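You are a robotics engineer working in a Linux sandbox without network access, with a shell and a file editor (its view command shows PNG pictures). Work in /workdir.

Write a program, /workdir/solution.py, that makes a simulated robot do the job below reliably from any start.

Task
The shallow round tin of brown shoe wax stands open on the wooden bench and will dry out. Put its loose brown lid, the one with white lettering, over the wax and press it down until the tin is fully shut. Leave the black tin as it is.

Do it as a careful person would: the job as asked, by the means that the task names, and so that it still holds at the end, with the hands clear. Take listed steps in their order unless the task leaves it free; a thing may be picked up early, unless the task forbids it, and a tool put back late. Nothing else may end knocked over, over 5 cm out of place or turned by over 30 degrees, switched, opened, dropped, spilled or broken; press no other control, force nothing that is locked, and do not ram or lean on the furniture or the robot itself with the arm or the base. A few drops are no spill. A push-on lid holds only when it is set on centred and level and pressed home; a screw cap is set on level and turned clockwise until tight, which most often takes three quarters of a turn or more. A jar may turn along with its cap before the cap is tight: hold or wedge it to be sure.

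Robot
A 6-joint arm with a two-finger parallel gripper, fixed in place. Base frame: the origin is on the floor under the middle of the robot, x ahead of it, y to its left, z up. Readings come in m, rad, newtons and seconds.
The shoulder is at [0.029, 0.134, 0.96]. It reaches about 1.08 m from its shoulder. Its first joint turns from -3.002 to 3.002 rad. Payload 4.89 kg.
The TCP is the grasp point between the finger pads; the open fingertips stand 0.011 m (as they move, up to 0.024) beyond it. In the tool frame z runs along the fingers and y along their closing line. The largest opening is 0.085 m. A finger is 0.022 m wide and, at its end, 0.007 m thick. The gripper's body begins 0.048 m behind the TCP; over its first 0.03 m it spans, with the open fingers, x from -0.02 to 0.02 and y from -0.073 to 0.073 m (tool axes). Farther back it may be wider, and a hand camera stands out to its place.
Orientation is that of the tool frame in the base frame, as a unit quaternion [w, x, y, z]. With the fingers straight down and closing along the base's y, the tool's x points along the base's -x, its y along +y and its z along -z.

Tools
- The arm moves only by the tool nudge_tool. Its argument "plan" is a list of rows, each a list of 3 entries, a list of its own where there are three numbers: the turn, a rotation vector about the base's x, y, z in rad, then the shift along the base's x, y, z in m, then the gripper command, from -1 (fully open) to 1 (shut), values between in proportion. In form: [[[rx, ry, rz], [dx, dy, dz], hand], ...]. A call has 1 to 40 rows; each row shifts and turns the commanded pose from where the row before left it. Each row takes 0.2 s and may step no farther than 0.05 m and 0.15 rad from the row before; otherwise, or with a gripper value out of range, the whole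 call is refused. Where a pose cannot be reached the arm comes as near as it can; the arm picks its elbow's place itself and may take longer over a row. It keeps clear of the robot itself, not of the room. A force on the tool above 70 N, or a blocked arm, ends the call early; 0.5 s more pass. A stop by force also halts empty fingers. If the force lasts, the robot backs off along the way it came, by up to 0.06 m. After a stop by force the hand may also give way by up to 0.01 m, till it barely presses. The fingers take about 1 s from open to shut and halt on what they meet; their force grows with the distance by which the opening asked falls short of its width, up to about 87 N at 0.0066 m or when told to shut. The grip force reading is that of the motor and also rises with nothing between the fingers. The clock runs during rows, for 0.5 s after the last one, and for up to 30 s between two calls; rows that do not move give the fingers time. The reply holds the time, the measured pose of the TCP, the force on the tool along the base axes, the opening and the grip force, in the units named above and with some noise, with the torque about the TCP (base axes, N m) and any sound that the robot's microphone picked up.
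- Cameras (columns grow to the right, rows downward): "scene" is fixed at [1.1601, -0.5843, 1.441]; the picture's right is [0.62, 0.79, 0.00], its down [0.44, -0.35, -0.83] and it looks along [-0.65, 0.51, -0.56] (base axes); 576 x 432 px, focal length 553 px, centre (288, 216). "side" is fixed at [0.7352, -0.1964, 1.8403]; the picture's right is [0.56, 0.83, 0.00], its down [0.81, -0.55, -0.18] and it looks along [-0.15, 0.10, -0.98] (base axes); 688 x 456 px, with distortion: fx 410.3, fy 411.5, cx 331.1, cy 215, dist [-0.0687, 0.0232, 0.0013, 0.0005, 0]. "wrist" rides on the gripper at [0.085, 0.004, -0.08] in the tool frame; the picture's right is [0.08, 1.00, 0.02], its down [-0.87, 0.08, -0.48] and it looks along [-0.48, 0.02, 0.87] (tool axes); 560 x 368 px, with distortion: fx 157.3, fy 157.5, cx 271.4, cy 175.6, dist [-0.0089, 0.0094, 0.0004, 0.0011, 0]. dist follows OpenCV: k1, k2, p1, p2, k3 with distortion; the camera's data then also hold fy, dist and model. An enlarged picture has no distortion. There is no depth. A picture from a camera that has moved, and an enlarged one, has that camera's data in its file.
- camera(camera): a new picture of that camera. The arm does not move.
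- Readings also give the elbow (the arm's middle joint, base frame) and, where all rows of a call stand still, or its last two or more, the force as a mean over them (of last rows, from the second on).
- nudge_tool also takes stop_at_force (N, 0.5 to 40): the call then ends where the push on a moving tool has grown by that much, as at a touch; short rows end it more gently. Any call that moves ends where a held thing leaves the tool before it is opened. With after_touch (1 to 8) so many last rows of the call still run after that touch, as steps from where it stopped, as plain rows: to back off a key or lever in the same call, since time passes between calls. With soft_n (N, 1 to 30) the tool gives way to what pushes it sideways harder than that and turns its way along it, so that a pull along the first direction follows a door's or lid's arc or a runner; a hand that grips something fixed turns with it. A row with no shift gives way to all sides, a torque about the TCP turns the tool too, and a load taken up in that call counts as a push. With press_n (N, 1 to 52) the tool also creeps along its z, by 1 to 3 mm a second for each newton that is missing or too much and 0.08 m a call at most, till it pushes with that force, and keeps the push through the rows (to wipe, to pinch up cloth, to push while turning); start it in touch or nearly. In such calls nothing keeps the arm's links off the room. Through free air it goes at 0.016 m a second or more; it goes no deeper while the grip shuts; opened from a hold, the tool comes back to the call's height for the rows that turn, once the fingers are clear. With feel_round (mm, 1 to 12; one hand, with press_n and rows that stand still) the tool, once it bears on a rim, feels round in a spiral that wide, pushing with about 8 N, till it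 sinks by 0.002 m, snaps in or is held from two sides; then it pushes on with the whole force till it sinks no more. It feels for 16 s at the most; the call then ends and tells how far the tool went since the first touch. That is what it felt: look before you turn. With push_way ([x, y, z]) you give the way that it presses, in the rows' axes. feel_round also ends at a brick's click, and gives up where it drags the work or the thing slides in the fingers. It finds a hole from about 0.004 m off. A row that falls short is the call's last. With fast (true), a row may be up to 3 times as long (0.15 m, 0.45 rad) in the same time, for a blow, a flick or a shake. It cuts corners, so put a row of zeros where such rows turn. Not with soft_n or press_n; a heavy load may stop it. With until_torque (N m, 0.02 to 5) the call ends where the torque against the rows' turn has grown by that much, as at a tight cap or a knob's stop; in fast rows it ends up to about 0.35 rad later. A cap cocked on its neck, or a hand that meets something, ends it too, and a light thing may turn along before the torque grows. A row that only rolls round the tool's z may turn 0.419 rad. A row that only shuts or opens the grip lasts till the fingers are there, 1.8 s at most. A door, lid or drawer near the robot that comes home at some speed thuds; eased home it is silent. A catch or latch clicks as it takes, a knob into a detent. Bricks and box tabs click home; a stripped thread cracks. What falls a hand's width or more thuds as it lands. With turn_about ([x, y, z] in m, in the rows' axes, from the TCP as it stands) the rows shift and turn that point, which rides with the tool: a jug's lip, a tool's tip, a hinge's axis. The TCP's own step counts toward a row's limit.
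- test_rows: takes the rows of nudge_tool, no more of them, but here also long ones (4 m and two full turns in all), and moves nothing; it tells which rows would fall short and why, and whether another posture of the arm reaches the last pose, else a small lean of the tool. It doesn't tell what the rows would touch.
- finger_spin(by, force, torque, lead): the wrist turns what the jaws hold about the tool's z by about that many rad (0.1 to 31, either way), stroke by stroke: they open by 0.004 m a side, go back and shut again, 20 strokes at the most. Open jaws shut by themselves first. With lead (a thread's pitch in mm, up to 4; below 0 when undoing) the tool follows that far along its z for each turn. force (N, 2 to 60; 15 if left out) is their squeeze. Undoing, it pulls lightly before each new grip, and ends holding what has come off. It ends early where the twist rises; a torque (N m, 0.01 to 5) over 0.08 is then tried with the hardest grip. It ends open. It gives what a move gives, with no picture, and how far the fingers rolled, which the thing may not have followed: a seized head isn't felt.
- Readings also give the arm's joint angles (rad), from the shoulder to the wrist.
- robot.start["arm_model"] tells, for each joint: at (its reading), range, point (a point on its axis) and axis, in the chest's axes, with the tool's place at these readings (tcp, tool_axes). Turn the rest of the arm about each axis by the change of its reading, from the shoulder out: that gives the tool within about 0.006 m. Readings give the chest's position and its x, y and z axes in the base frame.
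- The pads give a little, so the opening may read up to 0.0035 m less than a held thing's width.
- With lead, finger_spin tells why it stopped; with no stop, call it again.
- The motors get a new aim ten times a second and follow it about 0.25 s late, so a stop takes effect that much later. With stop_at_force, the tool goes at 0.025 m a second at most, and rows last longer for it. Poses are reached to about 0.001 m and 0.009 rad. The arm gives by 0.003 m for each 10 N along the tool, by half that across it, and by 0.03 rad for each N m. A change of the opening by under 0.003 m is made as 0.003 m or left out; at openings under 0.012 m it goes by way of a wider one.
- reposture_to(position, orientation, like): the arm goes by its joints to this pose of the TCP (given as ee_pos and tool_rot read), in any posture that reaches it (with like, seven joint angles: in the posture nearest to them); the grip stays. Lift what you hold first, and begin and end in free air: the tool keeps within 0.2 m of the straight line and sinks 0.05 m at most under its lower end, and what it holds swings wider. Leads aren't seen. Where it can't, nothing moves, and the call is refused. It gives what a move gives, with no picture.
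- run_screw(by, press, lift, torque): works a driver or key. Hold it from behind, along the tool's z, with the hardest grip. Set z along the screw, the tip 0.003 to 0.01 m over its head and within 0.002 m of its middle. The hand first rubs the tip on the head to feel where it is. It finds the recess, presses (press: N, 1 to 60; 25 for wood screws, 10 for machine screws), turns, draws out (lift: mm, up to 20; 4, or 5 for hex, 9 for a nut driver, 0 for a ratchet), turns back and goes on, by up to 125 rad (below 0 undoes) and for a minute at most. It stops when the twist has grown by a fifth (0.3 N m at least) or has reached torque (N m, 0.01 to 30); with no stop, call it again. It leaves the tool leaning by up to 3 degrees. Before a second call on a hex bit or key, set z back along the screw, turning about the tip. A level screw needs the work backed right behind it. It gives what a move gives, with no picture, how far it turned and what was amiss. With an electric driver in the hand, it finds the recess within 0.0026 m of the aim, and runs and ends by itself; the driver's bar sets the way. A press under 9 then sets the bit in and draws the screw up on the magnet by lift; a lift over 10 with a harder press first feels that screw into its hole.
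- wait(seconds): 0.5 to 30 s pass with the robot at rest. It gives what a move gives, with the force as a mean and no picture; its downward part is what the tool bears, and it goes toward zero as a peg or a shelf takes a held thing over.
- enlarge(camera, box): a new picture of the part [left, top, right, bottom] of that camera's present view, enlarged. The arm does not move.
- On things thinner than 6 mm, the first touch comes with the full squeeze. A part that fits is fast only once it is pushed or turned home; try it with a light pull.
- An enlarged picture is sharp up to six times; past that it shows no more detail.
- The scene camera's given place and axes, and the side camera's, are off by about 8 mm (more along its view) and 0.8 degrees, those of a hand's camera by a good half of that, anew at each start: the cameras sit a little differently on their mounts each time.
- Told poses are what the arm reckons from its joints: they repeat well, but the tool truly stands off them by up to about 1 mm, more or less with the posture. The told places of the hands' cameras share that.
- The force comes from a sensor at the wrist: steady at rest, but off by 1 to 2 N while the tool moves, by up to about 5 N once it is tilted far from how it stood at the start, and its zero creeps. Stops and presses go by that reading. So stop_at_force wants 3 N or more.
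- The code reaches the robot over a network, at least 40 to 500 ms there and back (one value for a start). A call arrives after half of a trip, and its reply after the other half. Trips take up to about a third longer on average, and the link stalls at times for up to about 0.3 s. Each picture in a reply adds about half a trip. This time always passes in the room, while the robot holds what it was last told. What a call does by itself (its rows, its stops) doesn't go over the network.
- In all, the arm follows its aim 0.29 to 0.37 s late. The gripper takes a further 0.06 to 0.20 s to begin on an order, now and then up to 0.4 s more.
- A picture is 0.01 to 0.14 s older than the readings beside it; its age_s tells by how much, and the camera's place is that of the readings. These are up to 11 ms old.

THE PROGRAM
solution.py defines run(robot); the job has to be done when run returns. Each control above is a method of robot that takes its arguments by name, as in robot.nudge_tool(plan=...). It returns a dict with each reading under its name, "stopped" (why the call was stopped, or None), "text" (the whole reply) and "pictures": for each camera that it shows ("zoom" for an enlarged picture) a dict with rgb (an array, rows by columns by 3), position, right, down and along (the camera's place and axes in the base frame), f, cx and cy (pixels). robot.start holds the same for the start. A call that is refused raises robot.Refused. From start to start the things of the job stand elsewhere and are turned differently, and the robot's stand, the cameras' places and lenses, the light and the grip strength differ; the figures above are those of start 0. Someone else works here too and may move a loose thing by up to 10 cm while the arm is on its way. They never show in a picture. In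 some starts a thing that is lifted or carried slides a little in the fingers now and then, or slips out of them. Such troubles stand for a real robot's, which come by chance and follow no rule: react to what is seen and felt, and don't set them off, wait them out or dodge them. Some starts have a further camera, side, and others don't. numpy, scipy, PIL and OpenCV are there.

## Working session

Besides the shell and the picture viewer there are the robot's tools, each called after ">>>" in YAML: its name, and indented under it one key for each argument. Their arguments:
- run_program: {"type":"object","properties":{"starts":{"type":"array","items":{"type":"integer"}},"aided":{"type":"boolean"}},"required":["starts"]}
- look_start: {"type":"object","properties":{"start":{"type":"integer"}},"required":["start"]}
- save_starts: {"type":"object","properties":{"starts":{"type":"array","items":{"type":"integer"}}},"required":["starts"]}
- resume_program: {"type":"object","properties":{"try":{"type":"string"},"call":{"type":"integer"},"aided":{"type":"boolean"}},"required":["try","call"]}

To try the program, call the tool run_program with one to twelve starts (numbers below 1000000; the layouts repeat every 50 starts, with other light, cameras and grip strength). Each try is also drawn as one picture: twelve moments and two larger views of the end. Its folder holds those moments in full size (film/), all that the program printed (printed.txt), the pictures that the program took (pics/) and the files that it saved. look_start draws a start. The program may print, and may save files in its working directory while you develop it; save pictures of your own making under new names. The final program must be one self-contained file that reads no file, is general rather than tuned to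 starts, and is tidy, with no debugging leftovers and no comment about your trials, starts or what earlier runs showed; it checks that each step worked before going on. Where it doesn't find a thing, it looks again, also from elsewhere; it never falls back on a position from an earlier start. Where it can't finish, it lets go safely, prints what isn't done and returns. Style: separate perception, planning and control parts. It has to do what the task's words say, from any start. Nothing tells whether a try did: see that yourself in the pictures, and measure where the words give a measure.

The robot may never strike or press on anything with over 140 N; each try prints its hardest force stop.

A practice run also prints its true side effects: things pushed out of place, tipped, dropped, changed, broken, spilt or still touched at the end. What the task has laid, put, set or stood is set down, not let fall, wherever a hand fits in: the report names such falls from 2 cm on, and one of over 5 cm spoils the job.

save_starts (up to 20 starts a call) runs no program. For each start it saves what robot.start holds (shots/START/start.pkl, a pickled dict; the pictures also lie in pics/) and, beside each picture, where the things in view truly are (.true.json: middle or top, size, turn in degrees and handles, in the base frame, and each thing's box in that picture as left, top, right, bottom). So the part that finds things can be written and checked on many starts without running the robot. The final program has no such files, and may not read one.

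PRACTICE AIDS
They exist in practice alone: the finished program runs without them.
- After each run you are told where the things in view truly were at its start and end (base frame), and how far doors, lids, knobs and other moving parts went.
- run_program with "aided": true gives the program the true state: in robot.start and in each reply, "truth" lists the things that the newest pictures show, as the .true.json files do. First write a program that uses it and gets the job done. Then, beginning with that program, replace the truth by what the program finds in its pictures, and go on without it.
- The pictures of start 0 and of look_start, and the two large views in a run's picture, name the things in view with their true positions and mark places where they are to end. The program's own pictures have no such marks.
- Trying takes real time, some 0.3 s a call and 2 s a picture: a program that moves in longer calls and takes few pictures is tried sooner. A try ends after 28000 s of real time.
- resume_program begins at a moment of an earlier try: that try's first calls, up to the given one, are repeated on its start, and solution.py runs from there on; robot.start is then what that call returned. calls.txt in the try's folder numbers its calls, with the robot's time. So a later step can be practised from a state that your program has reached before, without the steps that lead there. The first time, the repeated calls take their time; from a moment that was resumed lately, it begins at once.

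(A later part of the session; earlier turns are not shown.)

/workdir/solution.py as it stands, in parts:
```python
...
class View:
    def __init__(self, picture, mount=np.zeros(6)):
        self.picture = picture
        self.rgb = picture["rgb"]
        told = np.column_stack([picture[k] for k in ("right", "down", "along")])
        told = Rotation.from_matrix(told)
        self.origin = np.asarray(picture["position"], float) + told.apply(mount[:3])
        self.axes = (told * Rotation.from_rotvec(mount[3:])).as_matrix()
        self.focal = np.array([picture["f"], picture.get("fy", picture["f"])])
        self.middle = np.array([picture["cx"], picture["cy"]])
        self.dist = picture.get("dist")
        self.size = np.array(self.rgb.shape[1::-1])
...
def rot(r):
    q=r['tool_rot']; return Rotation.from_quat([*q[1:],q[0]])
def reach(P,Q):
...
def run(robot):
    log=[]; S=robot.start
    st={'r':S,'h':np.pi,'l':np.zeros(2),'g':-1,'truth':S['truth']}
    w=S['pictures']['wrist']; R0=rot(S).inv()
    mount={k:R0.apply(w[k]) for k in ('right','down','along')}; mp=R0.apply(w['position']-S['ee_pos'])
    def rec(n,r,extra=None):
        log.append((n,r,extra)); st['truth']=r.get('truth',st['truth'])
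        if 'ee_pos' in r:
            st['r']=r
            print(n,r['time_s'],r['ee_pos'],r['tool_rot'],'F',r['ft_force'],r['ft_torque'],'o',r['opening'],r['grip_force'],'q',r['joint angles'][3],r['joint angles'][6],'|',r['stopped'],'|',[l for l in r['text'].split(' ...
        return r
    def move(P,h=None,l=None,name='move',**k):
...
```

```bash
cd /workdir && cat > dev/core.py <<'E'
"""Shut the open tin of brown shoe wax with its loose brown lid.

The wax and the lid's label are both brown discs within a ring of bare metal, and only the label has
lettering. The fixed cameras tell roughly where they are; the hand camera, calibrated on the lid,
measures them. The lid is taken by its rim, measured again in the hand, set on centred and level, and
pressed home with the shut fingers.
"""
from dataclasses import dataclass, replace

import cv2
import numpy as np
from scipy import ndimage
from scipy.optimize import least_squares
from scipy.spatial.transform import Rotation

UP = np.array([0.0, 0.0, 1.0])
LID, TIN = "lid", "tin"

# Nominal sizes of the things (m).
DISC_RADIUS = 0.035
LID_WIDTH = 0.077
LID_HEIGHT = 0.008
TIN_HEIGHT = 0.016
USUAL_BENCH_HEIGHT = 0.9  # only the plane in which the search begins

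# The gripper (m); the tips' lengths count from the TCP.
FULL_OPENING = 0.085
FINGER_HALF_WIDTH = 0.011
TIP_OPEN, TIP_ON_LID, TIP_SHUT = 0.011, 0.0142, 0.024


class Setback(Exception):
    """A step did not work; the job goes on from a new look."""


def apart(a, b):
    """Horizontal distance between two points."""
    return float(np.hypot(a[0] - b[0], a[1] - b[1]))


def direction(angle):
    """Horizontal unit vector(s) at the given angle(s) from the base's x."""
    return np.stack([np.cos(angle), np.sin(angle), np.zeros_like(angle)], -1)


# ---------------------------------------------------------------------------------------------------
# Perception
# ---------------------------------------------------------------------------------------------------

class View:
    """A picture with its camera. `error` corrects the told pose: a shift and a turn in camera axes."""

    def __init__(self, picture, error=(0.0,) * 6):
        told = Rotation.from_matrix(np.column_stack([picture[k] for k in ("right", "down", "along")]))
        self.origin = np.asarray(picture["position"]) + told.apply(error[:3])
        self.axes = (told * Rotation.from_rotvec(error[3:])).as_matrix()
        self.focal = np.array([picture["f"], picture.get("fy", picture["f"])])
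        self.middle = np.array([picture["cx"], picture["cy"]])
        self.dist = picture.get("dist", (0.0,) * 5)
        self.rgb = picture["rgb"]
        self.size = np.array(self.rgb.shape[1::-1])

    def project(self, points):
        """Pixels of base-frame points; those beyond the lens's field come out far off the picture."""
        local = (points - self.origin) @ self.axes
        depth = np.maximum(local[..., 2], 1e-3)
        x, y = local[..., 0] / depth, local[..., 1] / depth
        r2 = x * x + y * y
        k1, k2, p1, p2, k3 = self.dist
        gain = 1 + r2 * (k1 + r2 * (k2 + r2 * k3))
        bent = np.stack([x * gain + 2 * p1 * x * y + p2 * (r2 + 2 * x * x),
                         y * gain + 2 * p2 * x * y + p1 * (r2 + 2 * y * y)], -1)
        beyond = (r2 > 6) | (1 + r2 * (3 * k1 + 5 * k2 * r2) < 0.2)
        return np.where(beyond[..., None], -1e4, bent * self.focal + self.middle)

    def shows(self, pixels):
        return np.all((pixels >= 1) & (pixels <= self.size - 2), -1)

    def sample(self, points):
        """Log colours at a 2-D array of points, and which of the points are in the picture."""
        pixels = self.project(points).astype(np.float32)
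        colours = cv2.remap(self.rgb.astype(np.float32), pixels, None, cv2.INTER_LINEAR,
                            borderMode=cv2.BORDER_REPLICATE)
        return np.log(colours + 15), self.shows(pixels)

    def box_round(self, place, radius):
        """The box for enlarging a level circle, or None if too little of it is in view."""
        pixels = self.project(place + radius * direction(np.linspace(0, 2 * np.pi, 72)))
        shown = self.shows(pixels)
        if shown.mean() < 0.5:
            return None
        return [int(v) for v in (*pixels[shown].min(0), *np.ceil(pixels[shown].max(0)))]

    def circle_misfit(self, pixels, centre, radius, normal=UP):
        """How far the rays through undistorted pixels pass outside a circle, in mm at nominal size."""
        rays = np.column_stack([(pixels - self.middle) / self.focal, np.ones(len(pixels))]) @ self.axes.T
        hits = self.origin + rays * ((centre - self.origin) @ normal / (rays @ normal))[:, None]
        return (np.linalg.norm(hits - centre, axis=1) / radius - 1) * DISC_RADIUS * 1000


@dataclass
class Outline:
    """The edge of a brown disc in an enlarged picture."""
    kind: str
    picture: dict
    pixels: np.ndarray
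    near: np.ndarray


@dataclass
class Disc:
    """The top face of the lid or of the wax, in the base frame."""
    kind: str
    centre: np.ndarray
    normal: np.ndarray

    @property
    def tilt(self):
        return float(np.arccos(min(1.0, self.normal[2])))


def level_grid(middle, half, step):
    ticks = np.arange(-half, half, step)
    return middle + np.stack(np.meshgrid(ticks, ticks, [0.0]), -1)[:, :, 0]


def slope(image):
    """The gradient per pixel, as complex numbers."""
    smooth = cv2.GaussianBlur(image, (0, 0), 0.8)
    return cv2.Scharr(smooth, -1, 1, 0, scale=1 / 32) + 1j * cv2.Scharr(smooth, -1, 0, 1, scale=1 / 32)


def ring_mean(field, radius, order):
    """Mean of a complex field on a ring round each pixel, turned back by `order` times the angle."""
    ticks = np.arange(-int(radius) - 4, int(radius) + 5)
    offset = ticks[None] + 1j * ticks[:, None]
    ring = np.exp(-0.5 * ((abs(offset) - radius) / 0.85) ** 2)
    ring /= ring.sum()
    angle = order * np.angle(offset)
    return sum(cv2.filter2D(part.astype(np.float32), -1, ring * wave, borderType=cv2.BORDER_CONSTANT)
               for part, wave in ((field.real, np.cos(angle)), (field.imag, np.sin(angle))))


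def redness(tone):
    return tone[..., 0] - (tone[..., 1] + tone[..., 2]) / 2


def find_rounds(view, middle, half):
    """Places of round things of a tin's size in the level plane through `middle`, clearest first."""
    step = 0.002
    grid = level_grid(middle, half, step)
    tone, seen = view.sample(grid)
    grey = tone.mean(-1, keepdims=True)
    edges = (slope(grey + 2.5 * (tone - grey)) ** 2).sum(-1)
    edges *= ndimage.binary_erosion(seen, iterations=2) / (abs(edges) + 0.06 ** 2)
    score = np.max([ring_mean(edges, radius / step, 2) for radius in np.arange(0.031, 0.044, step)], 0)
    score /= np.maximum(ring_mean(seen.astype(complex), DISC_RADIUS / step, 0), 0.6)
    peaks = (score == ndimage.maximum_filter(score, 31)) & (score > 0.66)
    return list(grid[peaks][np.argsort(-score[peaks])])


def follow_edge(view, centre, radius):
    """Points where brown gives way to metal near a level circle, and their share of the full round."""
    angle = np.linspace(0, 2 * np.pi, 720, endpoint=False)
    spokes = direction(angle)
    shapes = np.column_stack([np.ones_like(angle), spokes[:, :2], direction(2 * angle)[:, :2]])
    damping = np.diag([0.1, 0.1, 0.1, 3.0, 3.0])
    oval = np.full(len(angle), radius)
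    for band in (0.004, 0.003, 0.002, 0.0015):
        across = np.arange(-band - 0.001, band + 0.001, 0.00005)
        tone, seen = view.sample(centre + (oval[:, None] + across)[..., None] * spokes[:, None])
        red = ndimage.gaussian_filter1d(redness(tone), 3, axis=0, mode="wrap")
        fall = -ndimage.gaussian_filter1d(red, 5, axis=1, order=1) * (abs(across) <= band)
        found = oval + across[fall.argmax(1)]
        clear = seen.all(1) & (fall.max(1) > 0.003)
        for tolerance in (band, 0.001, 0.0006, 0.0004, 0.0003):
            weighted = shapes.T * (clear / (1 + ((found - oval) / tolerance) ** 4))
            oval = oval + shapes @ np.linalg.solve(weighted @ shapes + damping, weighted @ (found - oval))
    good = clear & (abs(found - oval) < 0.0004)
    return (centre + found[:, None] * spokes)[good][::3], good.mean()


def trace_disc(picture, guess):
    """The outline of the brown disc near `guess`, or None if there is none."""
    view = View(picture)
    step = 0.0006
    grid = level_grid(guess, 0.075, step)
    tone, seen = view.sample(grid)
    fall = -slope(redness(tone))
    fall *= seen / (abs(fall) + 0.02)
    radii = np.arange(0.028, 0.043, step)
    scores = np.array([ring_mean(fall, radius / step, 1) for radius in radii])
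    size, row, column = np.unravel_index(scores.argmax(), scores.shape)
    centre, radius = grid[row, column], radii[size]
    edge, share = follow_edge(view, centre, radius)
    face = seen & (np.linalg.norm(grid - centre, axis=-1) < 0.75 * radius)
    if share < 0.5 or not face.any():
        return None
    sides, _ = view.sample(centre + (edge - centre) * np.array([0.965, 1.025])[:, None, None])
    inside, outside = redness(sides)
    if np.median(inside - outside) < 0.1 or np.median(redness(tone)[face]) < 0.12:
        return None
    strokes = cv2.morphologyEx(cv2.GaussianBlur(tone[..., 1], (0, 0), 0.7), cv2.MORPH_TOPHAT, np.ones((9, 9)))
    lettered = np.percentile(strokes[face], 93) > 0.18
    return Outline(LID if lettered else TIN, picture, view.project(edge), centre)


def fit_disc(outline, error, radius):
    """The disc of known radius that gives this outline, or None if none does."""
    view = View(outline.picture, error)

    def misfit(x):
        return np.r_[view.circle_misfit(outline.pixels, x[:3], radius, np.r_[x[3:], 1.0]), x[3:] / 0.2]

    fit = least_squares(misfit, np.r_[outline.near, 0.0, 0.0], x_scale=[0.001] * 3 + [0.02] * 2)
    if np.sqrt(np.mean(fit.fun[:-2] ** 2)) > 0.25:
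        return None
    normal = np.r_[fit.x[3:], 1.0]
    disc = Disc(outline.kind, fit.x[:3], normal / np.linalg.norm(normal))
    if disc.kind == TIN or disc.tilt < 0.025:
        level = least_squares(lambda x: view.circle_misfit(outline.pixels, x, radius), disc.centre, x_scale=0.001)
        return Disc(outline.kind, level.x, UP)
    return disc


def fit_camera_error(outlines):
    """The hand camera's pose error and the radius that best fit views of one level disc, and the misfit."""
    def misfits(x):
        return [View(o.picture, x[:6]).circle_misfit(o.pixels, x[7:], x[6]) for o in outlines]

    def with_priors(x):
        return np.r_[np.concatenate(misfits(x)) / 1.5, x[:3] / 0.004, x[3:6] / 0.007, (x[6] - DISC_RADIUS) / 0.0005]

    fit = least_squares(with_priors, np.r_[np.zeros(6), DISC_RADIUS, outlines[0].near], x_scale=0.001)
    return fit.x[:6], fit.x[6], max(np.sqrt(np.mean(m ** 2)) for m in misfits(fit.x))


class Eyes:
    """Takes pictures and remembers where the things were last seen in this run."""

    def __init__(self, robot, arm):
        self.robot, self.arm = robot, arm
        self.pictures = robot.start["pictures"]
        self.fixed = [name for name in ("scene", "side") if name in self.pictures]
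        wrist, to_tool = self.pictures["wrist"], arm.rotation.inv()
        self.mount_axes = {k: to_tool.apply(wrist[k]) for k in ("right", "down", "along")}
        self.mount_place = to_tool.apply(wrist["position"] - arm.position)
        self.error = np.zeros(6)
        self.radius = DISC_RADIUS
        self.calibrated = False
        self.level = USUAL_BENCH_HEIGHT
        self.seen = {}
        self.others = []

    def view(self, camera):
        """A camera's present geometry, without a new picture."""
        if camera != "wrist":
            return View(self.pictures[camera])
        pose = {k: self.arm.rotation.apply(axis) for k, axis in self.mount_axes.items()}
        pose["position"] = self.arm.position + self.arm.rotation.apply(self.mount_place)
        return View({**self.pictures["wrist"], **pose}, self.error)

    def outline(self, place, camera="wrist"):
        box = self.view(camera).box_round(place, 0.056)
        if box is None:
            return None
        return trace_disc(self.robot.enlarge(camera=camera, box=box)["pictures"]["zoom"], place)

    def examine(self, place, camera="wrist"):
        """The lid or the wax as it is now seen near `place`, or None."""
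        outline = self.outline(place, camera)
        if outline is None:
            return None
        disc = fit_disc(outline, self.error if camera == "wrist" else np.zeros(6), self.radius)
        if disc is None or abs(disc.centre[2] - self.level) > 0.07:
            return None
        self.seen[disc.kind] = disc
        return disc

    def measure(self, kind, place):
        disc = self.examine(place)
        return disc if disc and disc.kind == kind else None

    def survey(self, camera):
        """Looks at the round things within reach: the discs by kind, and the places of the others."""
        picture = self.robot.camera(camera=camera)["pictures"][camera]
        if camera == "wrist":
            places = find_rounds(View(picture, self.error), np.r_[self.arm.position[:2], self.level], 0.4)
        else:
            places = find_rounds(View(picture), np.array([0.35, 0.0, self.level]), 1.0)
        discs, others = {}, []
        for place in [p for p in places if 0.4 < np.hypot(*p[:2]) < 1.2][:5]:
            disc = self.examine(place, camera)
            if disc:
                discs[disc.kind] = disc
            else:
                others.append(place)
            if len(discs) == 2 and others:
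                break
        if camera == "wrist":
            self.others = others
        return discs, others

    def calibrate(self, outlines):
        """Corrects the hand camera from views of the lid lying on the bench."""
        error, radius, misfit = fit_camera_error(outlines)
        if misfit > 0.7 or np.linalg.norm(error[:3]) > 0.02:
            raise Setback("the views of the lid do not agree")
        self.error, self.radius, self.calibrated = error, radius, True
        lid = fit_disc(outlines[-1], error, radius)
        if lid:
            self.seen[LID] = lid
            self.level = lid.centre[2] - LID_HEIGHT + TIN_HEIGHT


# ---------------------------------------------------------------------------------------------------
# Planning
# ---------------------------------------------------------------------------------------------------

LEANS = np.radians(np.arange(0, 51, 2.5))
FINGER_ROOM = 0.068  # from a finger's middle to that of a neighbouring tin

# Calibration views: the hand's spin, its least lean, and the lid's place in the tool frame.
CALIBRATION_VIEWS = (
    (2.9, 0.0, (0.01, 0.0, 0.11)),
    (1.45, 0.0, (0.02, 0.04, 0.10)),
    (0.0, 0.0, (0.02, -0.07, 0.13)),
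    (0.0, 0.0, (0.035, 0.06, 0.07)),
    (0.0, 0.6, (0.015, 0.0, 0.07)),
)


@dataclass(frozen=True)
class Pose:
    """A pose of the tool with its fingers downward.

    `heading` is the direction of the camera's side of the hand, not wrapped, so that moves stay within
    the wrist's range. `lean` is a horizontal vector: where the fingers lean, and by how many rad.
    """
    position: np.ndarray
    heading: float
    lean: np.ndarray

    @property
    def rotation(self):
        upright = Rotation.from_euler("xz", [np.pi, self.heading])
        return Rotation.from_rotvec(np.cross(self.lean, UP)) * upright

    def shifted(self, shift):
        return replace(self, position=self.position + shift)

    def placing(self, tool_point, target):
        """This orientation, with a point of the tool frame at `target`."""
        return replace(self, position=target - self.rotation.apply(tool_point))


def rim_point(lean):
    """The tool point that belongs at the middle of the lid's underside when the lid is taken.

    A leaning hand reaches lowest with the near corners of its pads, so the grip moves toward them.
    """
    from_corner = min(FINGER_HALF_WIDTH, 0.0015 / max(np.sin(lean), 1e-6))
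    down = np.array([-np.sin(lean), 0.0, np.cos(lean)])
    return [from_corner - FINGER_HALF_WIDTH, 0.0, TIP_ON_LID] + down * (from_corner * np.sin(lean) + 0.001)


class Planner:
    """Chooses reachable poses. The camera is kept on the far side, clear of the bench when the hand leans."""

    def __init__(self, start):
        model = start["arm_model"]
        base, shoulder, _, elbow, wrist, swivel, flange = np.array(model["point"])
        axes = np.array(model["axis"])
        self.base = base + start["chest position"]
        self.span = sum(np.linalg.norm(np.cross(link, axes[1])) for link in (elbow - shoulder, wrist - elbow))
        self.side_offset = (swivel - base) @ axes[1]
        self.wrist_length = abs((flange - swivel) @ axes[5])
        self.hand_length = abs((model["tcp"] - swivel) @ axes[6])

    def bearing(self, point):
        return float(np.arctan2(point[1] - self.base[1], point[0] - self.base[0]))

    def reaches(self, pose, margin=0.012):
        """Whether the elbow is still bent at this pose."""
        along = pose.rotation.apply(UP)
        wrist = pose.position - self.hand_length * along - self.base
        swing = np.arctan2(wrist[1], wrist[0]) - np.arcsin(min(1.0, self.side_offset / np.hypot(*wrist[:2])))
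        sideways = direction(swing + np.pi / 2)
        outward = np.cross(along, sideways)
        wrist = wrist - self.wrist_length * outward / np.linalg.norm(outward) - self.side_offset * sideways
        return np.linalg.norm(wrist) < self.span - margin

    def first_reachable(self, poses):
        for margin in (0.012, 0.003):
            for pose in poses:
                if self.reaches(pose, margin):
                    return pose
        raise Setback("the place is out of the arm's reach")

    def hand_at(self, place, lean, spin=0.0):
        """The hand at `place`, leaning about its closing line, which so stays level."""
        heading = self.bearing(place) + 0.2 + spin
        return Pose(place, heading, lean * direction(heading))

    def viewing(self, place, spin=0.0, least_lean=0.0, tool_point=(0.015, 0.0, 0.08)):
        """A pose from which the hand camera sees `place` past the fingers."""
        poses = []
        for lean in LEANS[LEANS >= least_lean]:
            outward = self.hand_at(place, lean)
            pose = replace(outward, heading=outward.heading + spin).placing(tool_point, place)
            poses.append(pose.shifted(UP * max(0.0, place[2] + 0.055 - pose.position[2])))
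        return self.first_reachable(poses)

    def lookouts(self, level):
        """Poses drawn back from the bench, from which the hand camera looks out over it."""
        places = [np.r_[self.base[:2], level + 0.25] + 0.52 * direction(b) for b in (-0.7, -0.1, 0.5)]
        return [self.hand_at(place, 0.75) for place in places]

    def holding(self, place, lean, neighbours, margin=0.003):
        """The pose round a lid standing at `place` that leaves the fingers most room, or None."""
        def merit(option):
            spin, pose = option
            fingers = [place + pose.rotation.apply([0.0, side, -0.008]) for side in (-0.05, 0.05)]
            return min([FINGER_ROOM] + [apart(f, n) for f in fingers for n in neighbours]) - 0.002 * spin

        options = [(spin, self.hand_at(place, lean, spin).placing(rim_point(lean), place))
                   for spin in np.arange(0.0, np.pi, 0.15)]
        options = [(spin, pose) for spin, pose in options if self.reaches(pose.shifted(0.03 * UP), margin)]
        return max(options, key=merit)[1] if options else None

    def grasp(self, lid, tin, others):
        """The most upright grasp of the lid with which it can also be set level on the tin."""
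        for margin in (0.012, 0.004):
            for lean in LEANS:
                pose = self.holding(lid.centre - LID_HEIGHT * UP, lean, [tin.centre, *others], margin)
                if pose and self.holding(tin.centre, lean, others, margin):
                    return pose
        raise Setback("the lid or the tin is out of the arm's reach")

    def pressing(self, place):
        """The pose with the lowest part of the shut fingertips at `place`."""
        return self.first_reachable(
            [self.hand_at(place, lean).placing([-0.01 if lean else 0.0, 0.0, TIP_SHUT], place)
             for lean in LEANS if lean == 0 or lean > 0.15])


# ---------------------------------------------------------------------------------------------------
# Control
# ---------------------------------------------------------------------------------------------------

ROUNDS = 10
CARRY_HEIGHT = 0.03  # of the lid's underside over the bench: just above a shut tin
SQUEEZE = 0.005
TOUCH_FORCE = 4.5
CENTRED = 0.002
LEVEL = 0.07


class Arm:
    """Moves the tool and keeps its latest readings."""

    def __init__(self, robot):
        self.robot = robot
        self.reading = robot.start
        self.hand = -1.0
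        self.snapped = False
        camera_side = self.rotation.apply([1.0, 0.0, 0.0])
        self.aim = Pose(self.position, np.arctan2(camera_side[1], camera_side[0]) % (2 * np.pi), np.zeros(3))

    @property
    def position(self):
        return np.array(self.reading["ee_pos"])

    @property
    def rotation(self):
        w, x, y, z = self.reading["tool_rot"]
        return Rotation.from_quat([x, y, z, w])

    @property
    def pose(self):
        return replace(self.aim, position=self.position)

    def send(self, steps, **options):
        """Runs (turn, shift) steps; tells why they were stopped, or None."""
        plan = [[[float(v) for v in turn], [float(v) for v in shift], self.hand] for turn, shift in steps]
        self.reading = self.robot.nudge_tool(plan=plan, **options)
        self.snapped |= "snap" in str(self.reading.get("heard", ""))
        return self.reading["stopped"]

    def stand(self, rows, **options):
        return self.send([(np.zeros(3), np.zeros(3))] * rows, **options)

    def travel(self, goal, step=0.04, **options):
        """Goes straight to a pose; tells why it was stopped, or None."""
        start = self.pose
        shift, spin, lean = goal.position - start.position, goal.heading - start.heading, goal.lean - start.lean
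        count = min(40, 1 + int(max(np.linalg.norm(shift) / step, (abs(spin) + np.linalg.norm(lean)) / 0.11)))
        turns = [Pose(start.position, start.heading + spin * t, start.lean + lean * t).rotation
                 for t in np.linspace(0, 1, count + 1)]
        lag = (turns[0].inv() * self.rotation).as_rotvec()
        turns = [turn * Rotation.from_rotvec(lag * (1 - i / count)) for i, turn in enumerate(turns)]
        stopped = self.send([((b * a.inv()).as_rotvec(), shift / count) for a, b in zip(turns, turns[1:])], **options)
        done = 1.0
        if stopped:
            done = np.argmin([(turn.inv() * self.rotation).magnitude() for turn in turns]) / count
        self.aim = Pose(self.position, start.heading + spin * done, start.lean + lean * done)
        return stopped

    def move(self, goal, step=0.04, within=0.003):
        """Goes to a pose through free air, and makes up for what it falls short."""
        for _ in range(3):
            stopped = self.travel(goal, step)
            if stopped:
                raise Setback(f"a move was cut short ({stopped})")
            if np.linalg.norm(goal.position - self.position) < within:
                return
        if np.linalg.norm(goal.position - self.position) > 0.004:
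            raise Setback("the arm does not get to its aim")

    def rise_to(self, height, step=0.04):
        if self.position[2] < height - 0.003:
            self.move(self.pose.shifted(UP * (height - self.position[2])), step)

    def feel_down(self, goal):
        """Goes slowly down to a pose; tells whether it touched something on the way."""
        return self.travel(goal, 0.003, stop_at_force=TOUCH_FORCE) is not None

    def set_opening(self, opening):
        self.hand = float(np.clip(1 - 2 * opening / FULL_OPENING, -1, 1))
        self.stand(2)


class Job:
    """Looks at how things stand, does the step that is due and checks it, until the tin is shut."""

    def __init__(self, robot):
        self.refused = robot.Refused
        self.arm = Arm(robot)
        self.eyes = Eyes(robot, self.arm)
        self.planner = Planner(robot.start)
        self.taken_at = None  # the pose of the grasp while the fingers are closed on the lid
        self.in_hand = None  # the middle of the held lid's top, in the tool frame

    def run(self):
        """Returns None once the tin is shut, or else what went wrong last."""
        problem = "the lid does not stay centred on the tin"
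        for _ in range(ROUNDS):
            try:
                if self.advance():
                    return None
            except (Setback, self.refused) as setback:
                problem = str(setback)
                self.let_go()
        return problem

    def advance(self):
        """Does the next part of the job; tells whether the tin is shut."""
        if not self.eyes.calibrated:
            self.calibrate()
        lid = self.locate(LID)
        tin = self.eyes.seen.get(TIN)
        if tin is None or apart(lid.centre, tin.centre) > LID_WIDTH:
            tin = self.locate(TIN)
            lid = self.locate(LID)
        if lid.tilt > LEVEL:
            raise Setback("the lid does not lie flat")
        self.eyes.survey("wrist")
        self.pick_up(self.eyes.seen[LID], self.eyes.seen[TIN])
        tin = self.carry_to_tin()
        self.set_on(tin)
        lid = self.locate(LID)
        if apart(lid.centre, tin.centre) > CENTRED or lid.tilt > LEVEL:
            raise Setback("the lid does not lie centred and level on the tin")
        self.press_home(lid, tin)
        return True

    # Looking

    def go_over(self, pose):
        """Goes to a pose above the things without sweeping across the bench."""
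        self.arm.rise_to(min(pose.position[2], self.eyes.level + 0.05))
        self.arm.move(pose)

    def vantages(self, kind, spin):
        """Poses from which the hand camera may find the thing, the likeliest first."""
        def over(place, lean=0.0):
            place = np.r_[place[:2], self.eyes.level]
            try:
                yield self.planner.viewing(place, spin, lean, (0.01, 0.0, 0.13))
            except Setback:
                return

        if kind in self.eyes.seen:
            yield from over(self.eyes.seen[kind].centre)
        for lookout in self.planner.lookouts(self.eyes.level):
            unknown = []
            for camera in self.eyes.fixed:
                discs, others = self.eyes.survey(camera)
                unknown += [p for p in others[:2] if all(apart(p, q) > 0.06 for q in unknown)]
                if kind in discs:
                    yield from over(discs[kind].centre)
                    yield from over(discs[kind].centre, 0.5)
            for place in unknown:
                yield from over(place)
            yield lookout

    def search(self, kind, spin=0.0):
        for pose in self.vantages(kind, spin):
            self.go_over(pose)
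            discs, _ = self.eyes.survey("wrist")
            if kind in discs:
                return discs[kind]
        raise Setback(f"the brown {kind} is not to be seen")

    def locate(self, kind):
        """Measures a thing from close by, and searches for it if it is not where it was last seen."""
        disc = self.eyes.seen.get(kind)
        for least_lean in (0.0, 0.0, 0.5):
            place = (disc or self.search(kind)).centre
            self.go_over(self.planner.viewing(place, least_lean=least_lean))
            disc = self.eyes.measure(kind, place)
            if disc:
                return disc
        raise Setback(f"the brown {kind} cannot be measured")

    def calibrate(self):
        place = self.search(LID, spin=CALIBRATION_VIEWS[0][0]).centre
        outlines = []
        for spin, lean, tool_point in CALIBRATION_VIEWS:
            for more in (0.0, 0.25):
                self.go_over(self.planner.viewing(place, spin + 2 * more, lean + more, tool_point))
                outline = self.eyes.outline(place)
                if outline and outline.kind == LID:
                    outlines.append(outline)
                    break
            else:
                raise Setback("the lid was lost from view")
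        self.eyes.calibrate(outlines)

    # Handling the lid

    @property
    def lid_width(self):
        return LID_WIDTH * self.eyes.radius / DISC_RADIUS

    def grips_lid(self):
        reading = self.arm.reading
        return abs(reading["opening"] - self.lid_width) < 0.004 and reading["grip_force"] > 5

    def held_lid(self):
        """Measures the lid in the fingers."""
        place = self.arm.position + self.arm.rotation.apply(self.in_hand)
        lid = self.eyes.measure(LID, place) if self.grips_lid() else None
        if lid is None or np.linalg.norm(lid.centre - place) > 0.02:
            raise Setback("the lid is not in the fingers")
        self.in_hand = self.arm.rotation.inv().apply(lid.centre - self.arm.position)
        return lid

    def pick_up(self, lid, tin):
        arm = self.arm
        grasp = self.planner.grasp(lid, tin, self.eyes.others)
        self.go_over(grasp.shifted(CARRY_HEIGHT * UP))
        again = self.eyes.measure(LID, lid.centre)
        if again is None or np.linalg.norm(again.centre - lid.centre) > 0.004:
            raise Setback("the lid has moved")
        grasp, lid = grasp.shifted(again.centre - lid.centre), again
        arm.move(grasp.shifted((LID_HEIGHT + 0.002) * UP), 0.02, within=0.001)
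        if lid.centre[2] < tin.centre[2]:
            grasp = self.grasp_by_touch(grasp)
        elif arm.feel_down(grasp):
            raise Setback("the fingers met something beside the lid")
        self.taken_at = grasp
        arm.set_opening(self.lid_width - SQUEEZE)
        if not self.grips_lid():
            raise Setback("the fingers missed the lid")
        self.in_hand = arm.rotation.inv().apply(lid.centre - arm.position)
        arm.snapped = False
        underside = lid.centre[2] - LID_HEIGHT - (tin.centre[2] - TIN_HEIGHT)
        arm.move(grasp.shifted(max(CARRY_HEIGHT - underside, 0.008) * UP), 0.012)
        self.held_lid()

    def grasp_by_touch(self, grasp):
        """Touches the bench round the lid, and backs off by what the fingertips advance in closing."""
        gap = (TIP_ON_LID - TIP_OPEN) * np.cos(np.linalg.norm(grasp.lean)) + 0.001
        touched = self.arm.feel_down(grasp.shifted(-(gap + 0.006) * UP))
        miss = self.arm.position[2] + gap - grasp.position[2]
        if not touched or abs(miss) > 0.0045:
            raise Setback("the fingers did not come down on the bench round the lid")
        grasp = grasp.shifted(miss * UP)
        self.arm.move(grasp, within=0.001)
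        return grasp

    def carry_to_tin(self):
        """Brings the lid next to the tin and measures the tin from there."""
        lean = np.linalg.norm(self.taken_at.lean)
        for _ in range(3):
            lid, place = self.eyes.seen[LID].centre, self.eyes.seen[TIN].centre
            pose = self.planner.holding(place, lean, self.eyes.others)
            if pose is None:
                raise Setback("the tin is out of reach with this grasp")
            beside = np.r_[place[:2] + (lid - place)[:2] * 0.1 / apart(lid, place), lid[2]]
            self.arm.move(pose.placing(self.in_hand, beside), 0.03)
            self.held_lid()
            tin = self.eyes.measure(TIN, place)
            if tin and apart(tin.centre, place) < 0.01:
                return tin
            if not tin and not any(TIN in self.eyes.survey(camera)[0] for camera in ["wrist", *self.eyes.fixed]):
                break
        raise Setback("the tin is not where it was")

    def over_tin(self, lid, tin, gap):
        """The pose that holds the lid level and centred, `gap` above the wax."""
        if lid.tilt > 0.3:
            raise Setback("the lid has swung in the fingers")
        pose = replace(self.arm.pose, lean=self.arm.pose.lean + lid.normal * [1, 1, 0])
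        return self.planner.first_reachable([pose.placing(self.in_hand, tin.centre + (LID_HEIGHT + gap) * UP)])

    def set_on(self, tin):
        """Lowers the lid till it rests on the tin, and lets go of it there."""
        arm = self.arm
        arm.move(self.over_tin(self.eyes.seen[LID], tin, CARRY_HEIGHT - TIN_HEIGHT), 0.03)
        lid = self.held_lid()
        for allowed in (0.0007, 0.0007, 0.001, CENTRED):
            pose = self.over_tin(lid, tin, 0.004)
            arm.move(pose, 0.01, within=0.0007)
            touched = arm.feel_down(pose.shifted(-0.009 * UP))
            lid = self.held_lid()
            if not touched or abs(lid.centre[2] - LID_HEIGHT - tin.centre[2]) > 0.004:
                raise Setback("the lid did not come to rest on the tin")
            if arm.snapped or apart(lid.centre, tin.centre) < allowed:
                self.release()
                return
        raise Setback("the lid cannot be centred on the tin")

    def release(self):
        self.arm.set_opening(FULL_OPENING)
        self.taken_at = None

    def press_home(self, lid, tin):
        """Presses on the lid's middle, harder until it snaps, and checks that it has gone down."""
        arm = self.arm
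        above = self.planner.pressing(lid.centre + 0.008 * UP)
        arm.set_opening(0.0)
        arm.move(above, 0.02, within=0.001)
        if not arm.feel_down(above.shifted(-0.014 * UP)):
            raise Setback("the fingers did not meet the lid")
        for force in (25, 40, 52):
            arm.stand(9, press_n=force, push_way=[0, 0, -1])
            if arm.snapped:
                break
        self.ease_off()
        arm.move(above.shifted(0.01 * UP))
        arm.set_opening(FULL_OPENING)
        shut = self.locate(LID)
        sunk = lid.centre[2] - shut.centre[2] > 0.0007
        seated = abs(shut.centre[2] - LID_HEIGHT - tin.centre[2]) < 0.002 and shut.tilt < LEVEL
        if not (seated and (arm.snapped or sunk)):
            raise Setback("the lid did not snap home")

    def ease_off(self):
        """Takes a push back, straight up, until the tool comes free."""
        height = self.arm.position[2]
        for _ in range(6):
            self.arm.send([(np.zeros(3), 0.008 * UP)] * 2)
            if self.arm.position[2] > height + 0.003:
                return

    def let_go(self):
        """Sets the lid back down if it is held, opens the fingers and lifts them clear."""
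        arm = self.arm
        if self.taken_at and self.grips_lid():
            arm.travel(self.taken_at.shifted(max(0.0, arm.position[2] - self.taken_at.position[2]) * UP), 0.03)
            if self.grips_lid():
                arm.feel_down(self.taken_at.shifted(-0.02 * UP))
        self.release()
        arm.travel(arm.pose.shifted(max(0.0, self.eyes.level + 0.05 - arm.position[2]) * UP))


def run(robot):
    problem = Job(robot).run()
    print(f"Not done: the brown tin is not shut, as {problem}." if problem else "The brown tin is shut.")
E
cat > dev/wrap.py <<'E'


# ======== development wrapper ========
import pickle as _pk, sys as _sys, traceback as _tb
_run = run
_out = []
def _p(*a): _out.append(' '.join(str(x) for x in a))
def _mm(v): return '(' + ' '.join('%.1f' % (1000 * x) for x in v) + ')'
def _who():
    f = _sys._getframe(2); n = []
    while f:
        if isinstance(f.f_locals.get('self'), Job): n.append(f.f_code.co_name)
        f = f.f_back
    return '/'.join(x for x in n[::-1] if x not in ('run', 'advance', 'go_over') and x[0] != '_')
class _Rob:
    def __init__(s, r): s.r = r; s.start = r.start; s.Refused = r.Refused; s.log = [('start', {}, r.start)]
    def __getattr__(s, n):
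        def call(**k):
            try: r = getattr(s.r, n)(**k)
            except s.Refused as e: _p('!! REFUSED', n, e); raise
            s.log.append((n, k, r))
            if 'ee_pos' in r:
                _p('  m', r['time_s'], _who(), _mm(r['ee_pos']), 'F', r['ft_force'], 'o', r['opening'], r['grip_force'], 'el', r['joint angles'][3], k.get('press_n', ''), (r['stopped'] or '')[:60], 'HEARD ' + str(r['heard']) if 'heard' in r else '')
            elif 'heard' in r['text']: _p('HEARD in', n, r['text'])
            return r
        return call
_ex = Eyes.examine
def _examine(self, place, camera='wrist'):
    d = _ex(self, place, camera)
    _p(' see', len(self.robot.log) - 1, _who(), camera, _mm(place), '->', d and (d.kind, _mm(d.centre), round(d.tilt, 3), 'tool', _mm(self.arm.rotation.inv().apply(d.centre - self.arm.position))))
    return d
Eyes.examine = _examine
_td = trace_disc; _traces = []
def trace_disc(picture, guess):
    o = _td(picture, guess); _traces.append((picture, guess, o and o.kind, _who())); return o
_fc = fit_camera_error
def fit_camera_error(o):
    r = _fc(o); _p('* CAL', _mm(r[0]), 'r %.2f misfit %.2f' % (r[1] * 1000, r[2])); return r
_gr = Planner.grasp
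def _grasp(self, lid, *a):
    g = _gr(self, lid, *a); _p('* GRASP lean %.1f spin %.2f' % (np.degrees(np.linalg.norm(g.lean)), g.heading - self.bearing(lid.centre) - 0.2)); return g
Planner.grasp = _grasp
_si = Setback.__init__
def _sinit(self, *a): _si(self, *a); _p('!! SETBACK', _who(), str(a[0])[:90])
Setback.__init__ = _sinit
def _hook(rob): pass
def run(robot):
    rob = _Rob(robot); _hook(rob)
    try: _run(rob)
    except Exception: _p('!! CRASH', _tb.format_exc()); print('CRASH'); raise
    finally:
        open('trace.txt', 'w').write('\n'.join(_out) + '\n'); _pk.dump((rob.log, _traces), open('log.pkl', 'wb'))
E
cat dev/core.py dev/wrap.py > solution.py && python3 -c "import solution"; df -h . | tail -1
```

```text
/dev/vda        252G  1.6G   80G   2% /
```

>>> run_program:
  starts: [0,23,28,15]

```text
start 0: the program ran to its end; ended at 76 s after 61 calls; force stops 0; side effects: none; picture: runs/005_start0/film.png
truly, at the start (base frame, m): shoe wax tin middle [0.829, -0.195, 0.886], turned 52.0 degrees
truly, at the end (base frame, m): shoe wax tin middle [0.829, -0.195, 0.886], turned 52.0 degrees; wax tin lid middle [0.829, -0.195, 0.898], turned -80.0 degrees; wax tin lid middle [0.874, -0.066, 0.898], turned -96.0 degrees; shoe wax tin middle [0.874, -0.066, 0.886], turned -96.0 degrees; tea towel middle [1.137, -0.054, 0.879], its own corners [[1.032, 0.147, 0.884], [0.999, -0.205, 0.882], [1.225, -0.245, 0.882], [1.259, 0.108, 0.879]], 100% lying open; checked napkin middle [1.13, -0.422, 0.878], its own corners [[1.007, -0.286, 0.878], [0.994, -0.545, 0.879], [1.254, -0.558, 0.878], [1.266, -0.298, 0.878]], 100% lying open
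The brown tin is shut.

start 23: the program ran to its end; ended at 85 s after 77 calls; force stops 0; side effects: none; picture: runs/005_start23/film.png
truly, at the start (base frame, m): shoe wax tin middle [0.902, -0.55, 0.888], turned -154.0 degrees; wax tin lid middle [0.823, -0.236, 0.9], turned -91.0 degrees; shoe wax tin middle [0.823, -0.236, 0.888], turned -91.0 degrees
truly, at the end (base frame, m): shoe wax tin middle [0.903, -0.55, 0.888], turned -154.0 degrees; wax tin lid middle [0.903, -0.55, 0.9], turned -76.0 degrees; flannel middle [1.062, -0.73, 0.883], its own corners [[0.972, -0.618, 0.883], [0.95, -0.813, 0.883], [1.147, -0.837, 0.884], [1.169, -0.642, 0.883]], 100% lying open; checked napkin middle [1.11, -0.398, 0.88], its own corners [[0.976, -0.273, 0.88], [0.985, -0.533, 0.88], [1.245, -0.523, 0.88], [1.235, -0.264, 0.88]], 100% lying open; wax tin lid middle [0.823, -0.236, 0.9], turned -91.0 degrees; shoe wax tin middle [0.823, -0.236, 0.888], turned -91.0 degrees; dosing cup middle [1.255, -0.667, 0.911], turned -46.0 degrees
The brown tin is shut.

start 28: the program ran to its end; ended at 73 s after 62 calls; force stops 0; side effects: none; picture: runs/005_start28/film.png
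truly, at the start (base frame, m): shoe wax tin middle [0.85, -0.56, 0.879], turned -38.0 degrees; wax tin lid middle [0.712, -0.589, 0.875], turned -102.0 degrees; wax tin lid middle [0.8, -0.27, 0.891], turned -95.0 degrees; shoe wax tin middle [0.8, -0.27, 0.879], turned -95.0 degrees
truly, at the end (base frame, m): shoe wax tin middle [0.84, -0.479, 0.879], turned -38.0 degrees; wax tin lid middle [0.84, -0.479, 0.891], turned -91.0 degrees; wax tin lid middle [0.8, -0.27, 0.891], turned -95.0 degrees; shoe wax tin middle [0.8, -0.27, 0.879], turned -95.0 degrees; checked napkin middle [1.076, -0.438, 0.871], its own corners [[0.951, -0.303, 0.871], [0.941, -0.563, 0.871], [1.201, -0.572, 0.871], [1.211, -0.313, 0.871]], 100% lying open; flannel middle [1.004, -0.765, 0.874], its own corners [[0.922, -0.647, 0.874], [0.886, -0.84, 0.874], [1.08, -0.878, 0.875], [1.117, -0.685, 0.874]], 100% lying open; dosing cup middle [1.165, -0.686, 0.902], turned -147.0 degrees
The brown tin is shut.

start 15: the program ran to its end; ended at 113 s after 108 calls; force stops 0; side effects: none; picture: runs/005_start15/film.png
truly, at the start (base frame, m): shoe wax tin middle [1.0, -0.187, 0.893], turned 69.0 degrees
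truly, at the end (base frame, m): shoe wax tin middle [1.0, -0.186, 0.893], turned 69.0 degrees; wax tin lid middle [1.0, -0.187, 0.906], turned -90.0 degrees; wax tin lid middle [0.957, -0.01, 0.905], turned -84.0 degrees; shoe wax tin middle [0.957, -0.01, 0.893], turned -84.0 degrees; checked napkin middle [1.231, -0.251, 0.885], its own corners [[1.081, -0.144, 0.885], [1.124, -0.401, 0.885], [1.38, -0.358, 0.885], [1.338, -0.102, 0.885]], 100% lying open; tea towel middle [1.16, 0.11, 0.886], its own corners [[1.014, 0.284, 0.891], [1.057, -0.067, 0.889], [1.286, -0.058, 0.889], [1.245, 0.294, 0.886]], 100% lying open
Not done: the brown tin is not shut, as the lid does not lie flat.
```

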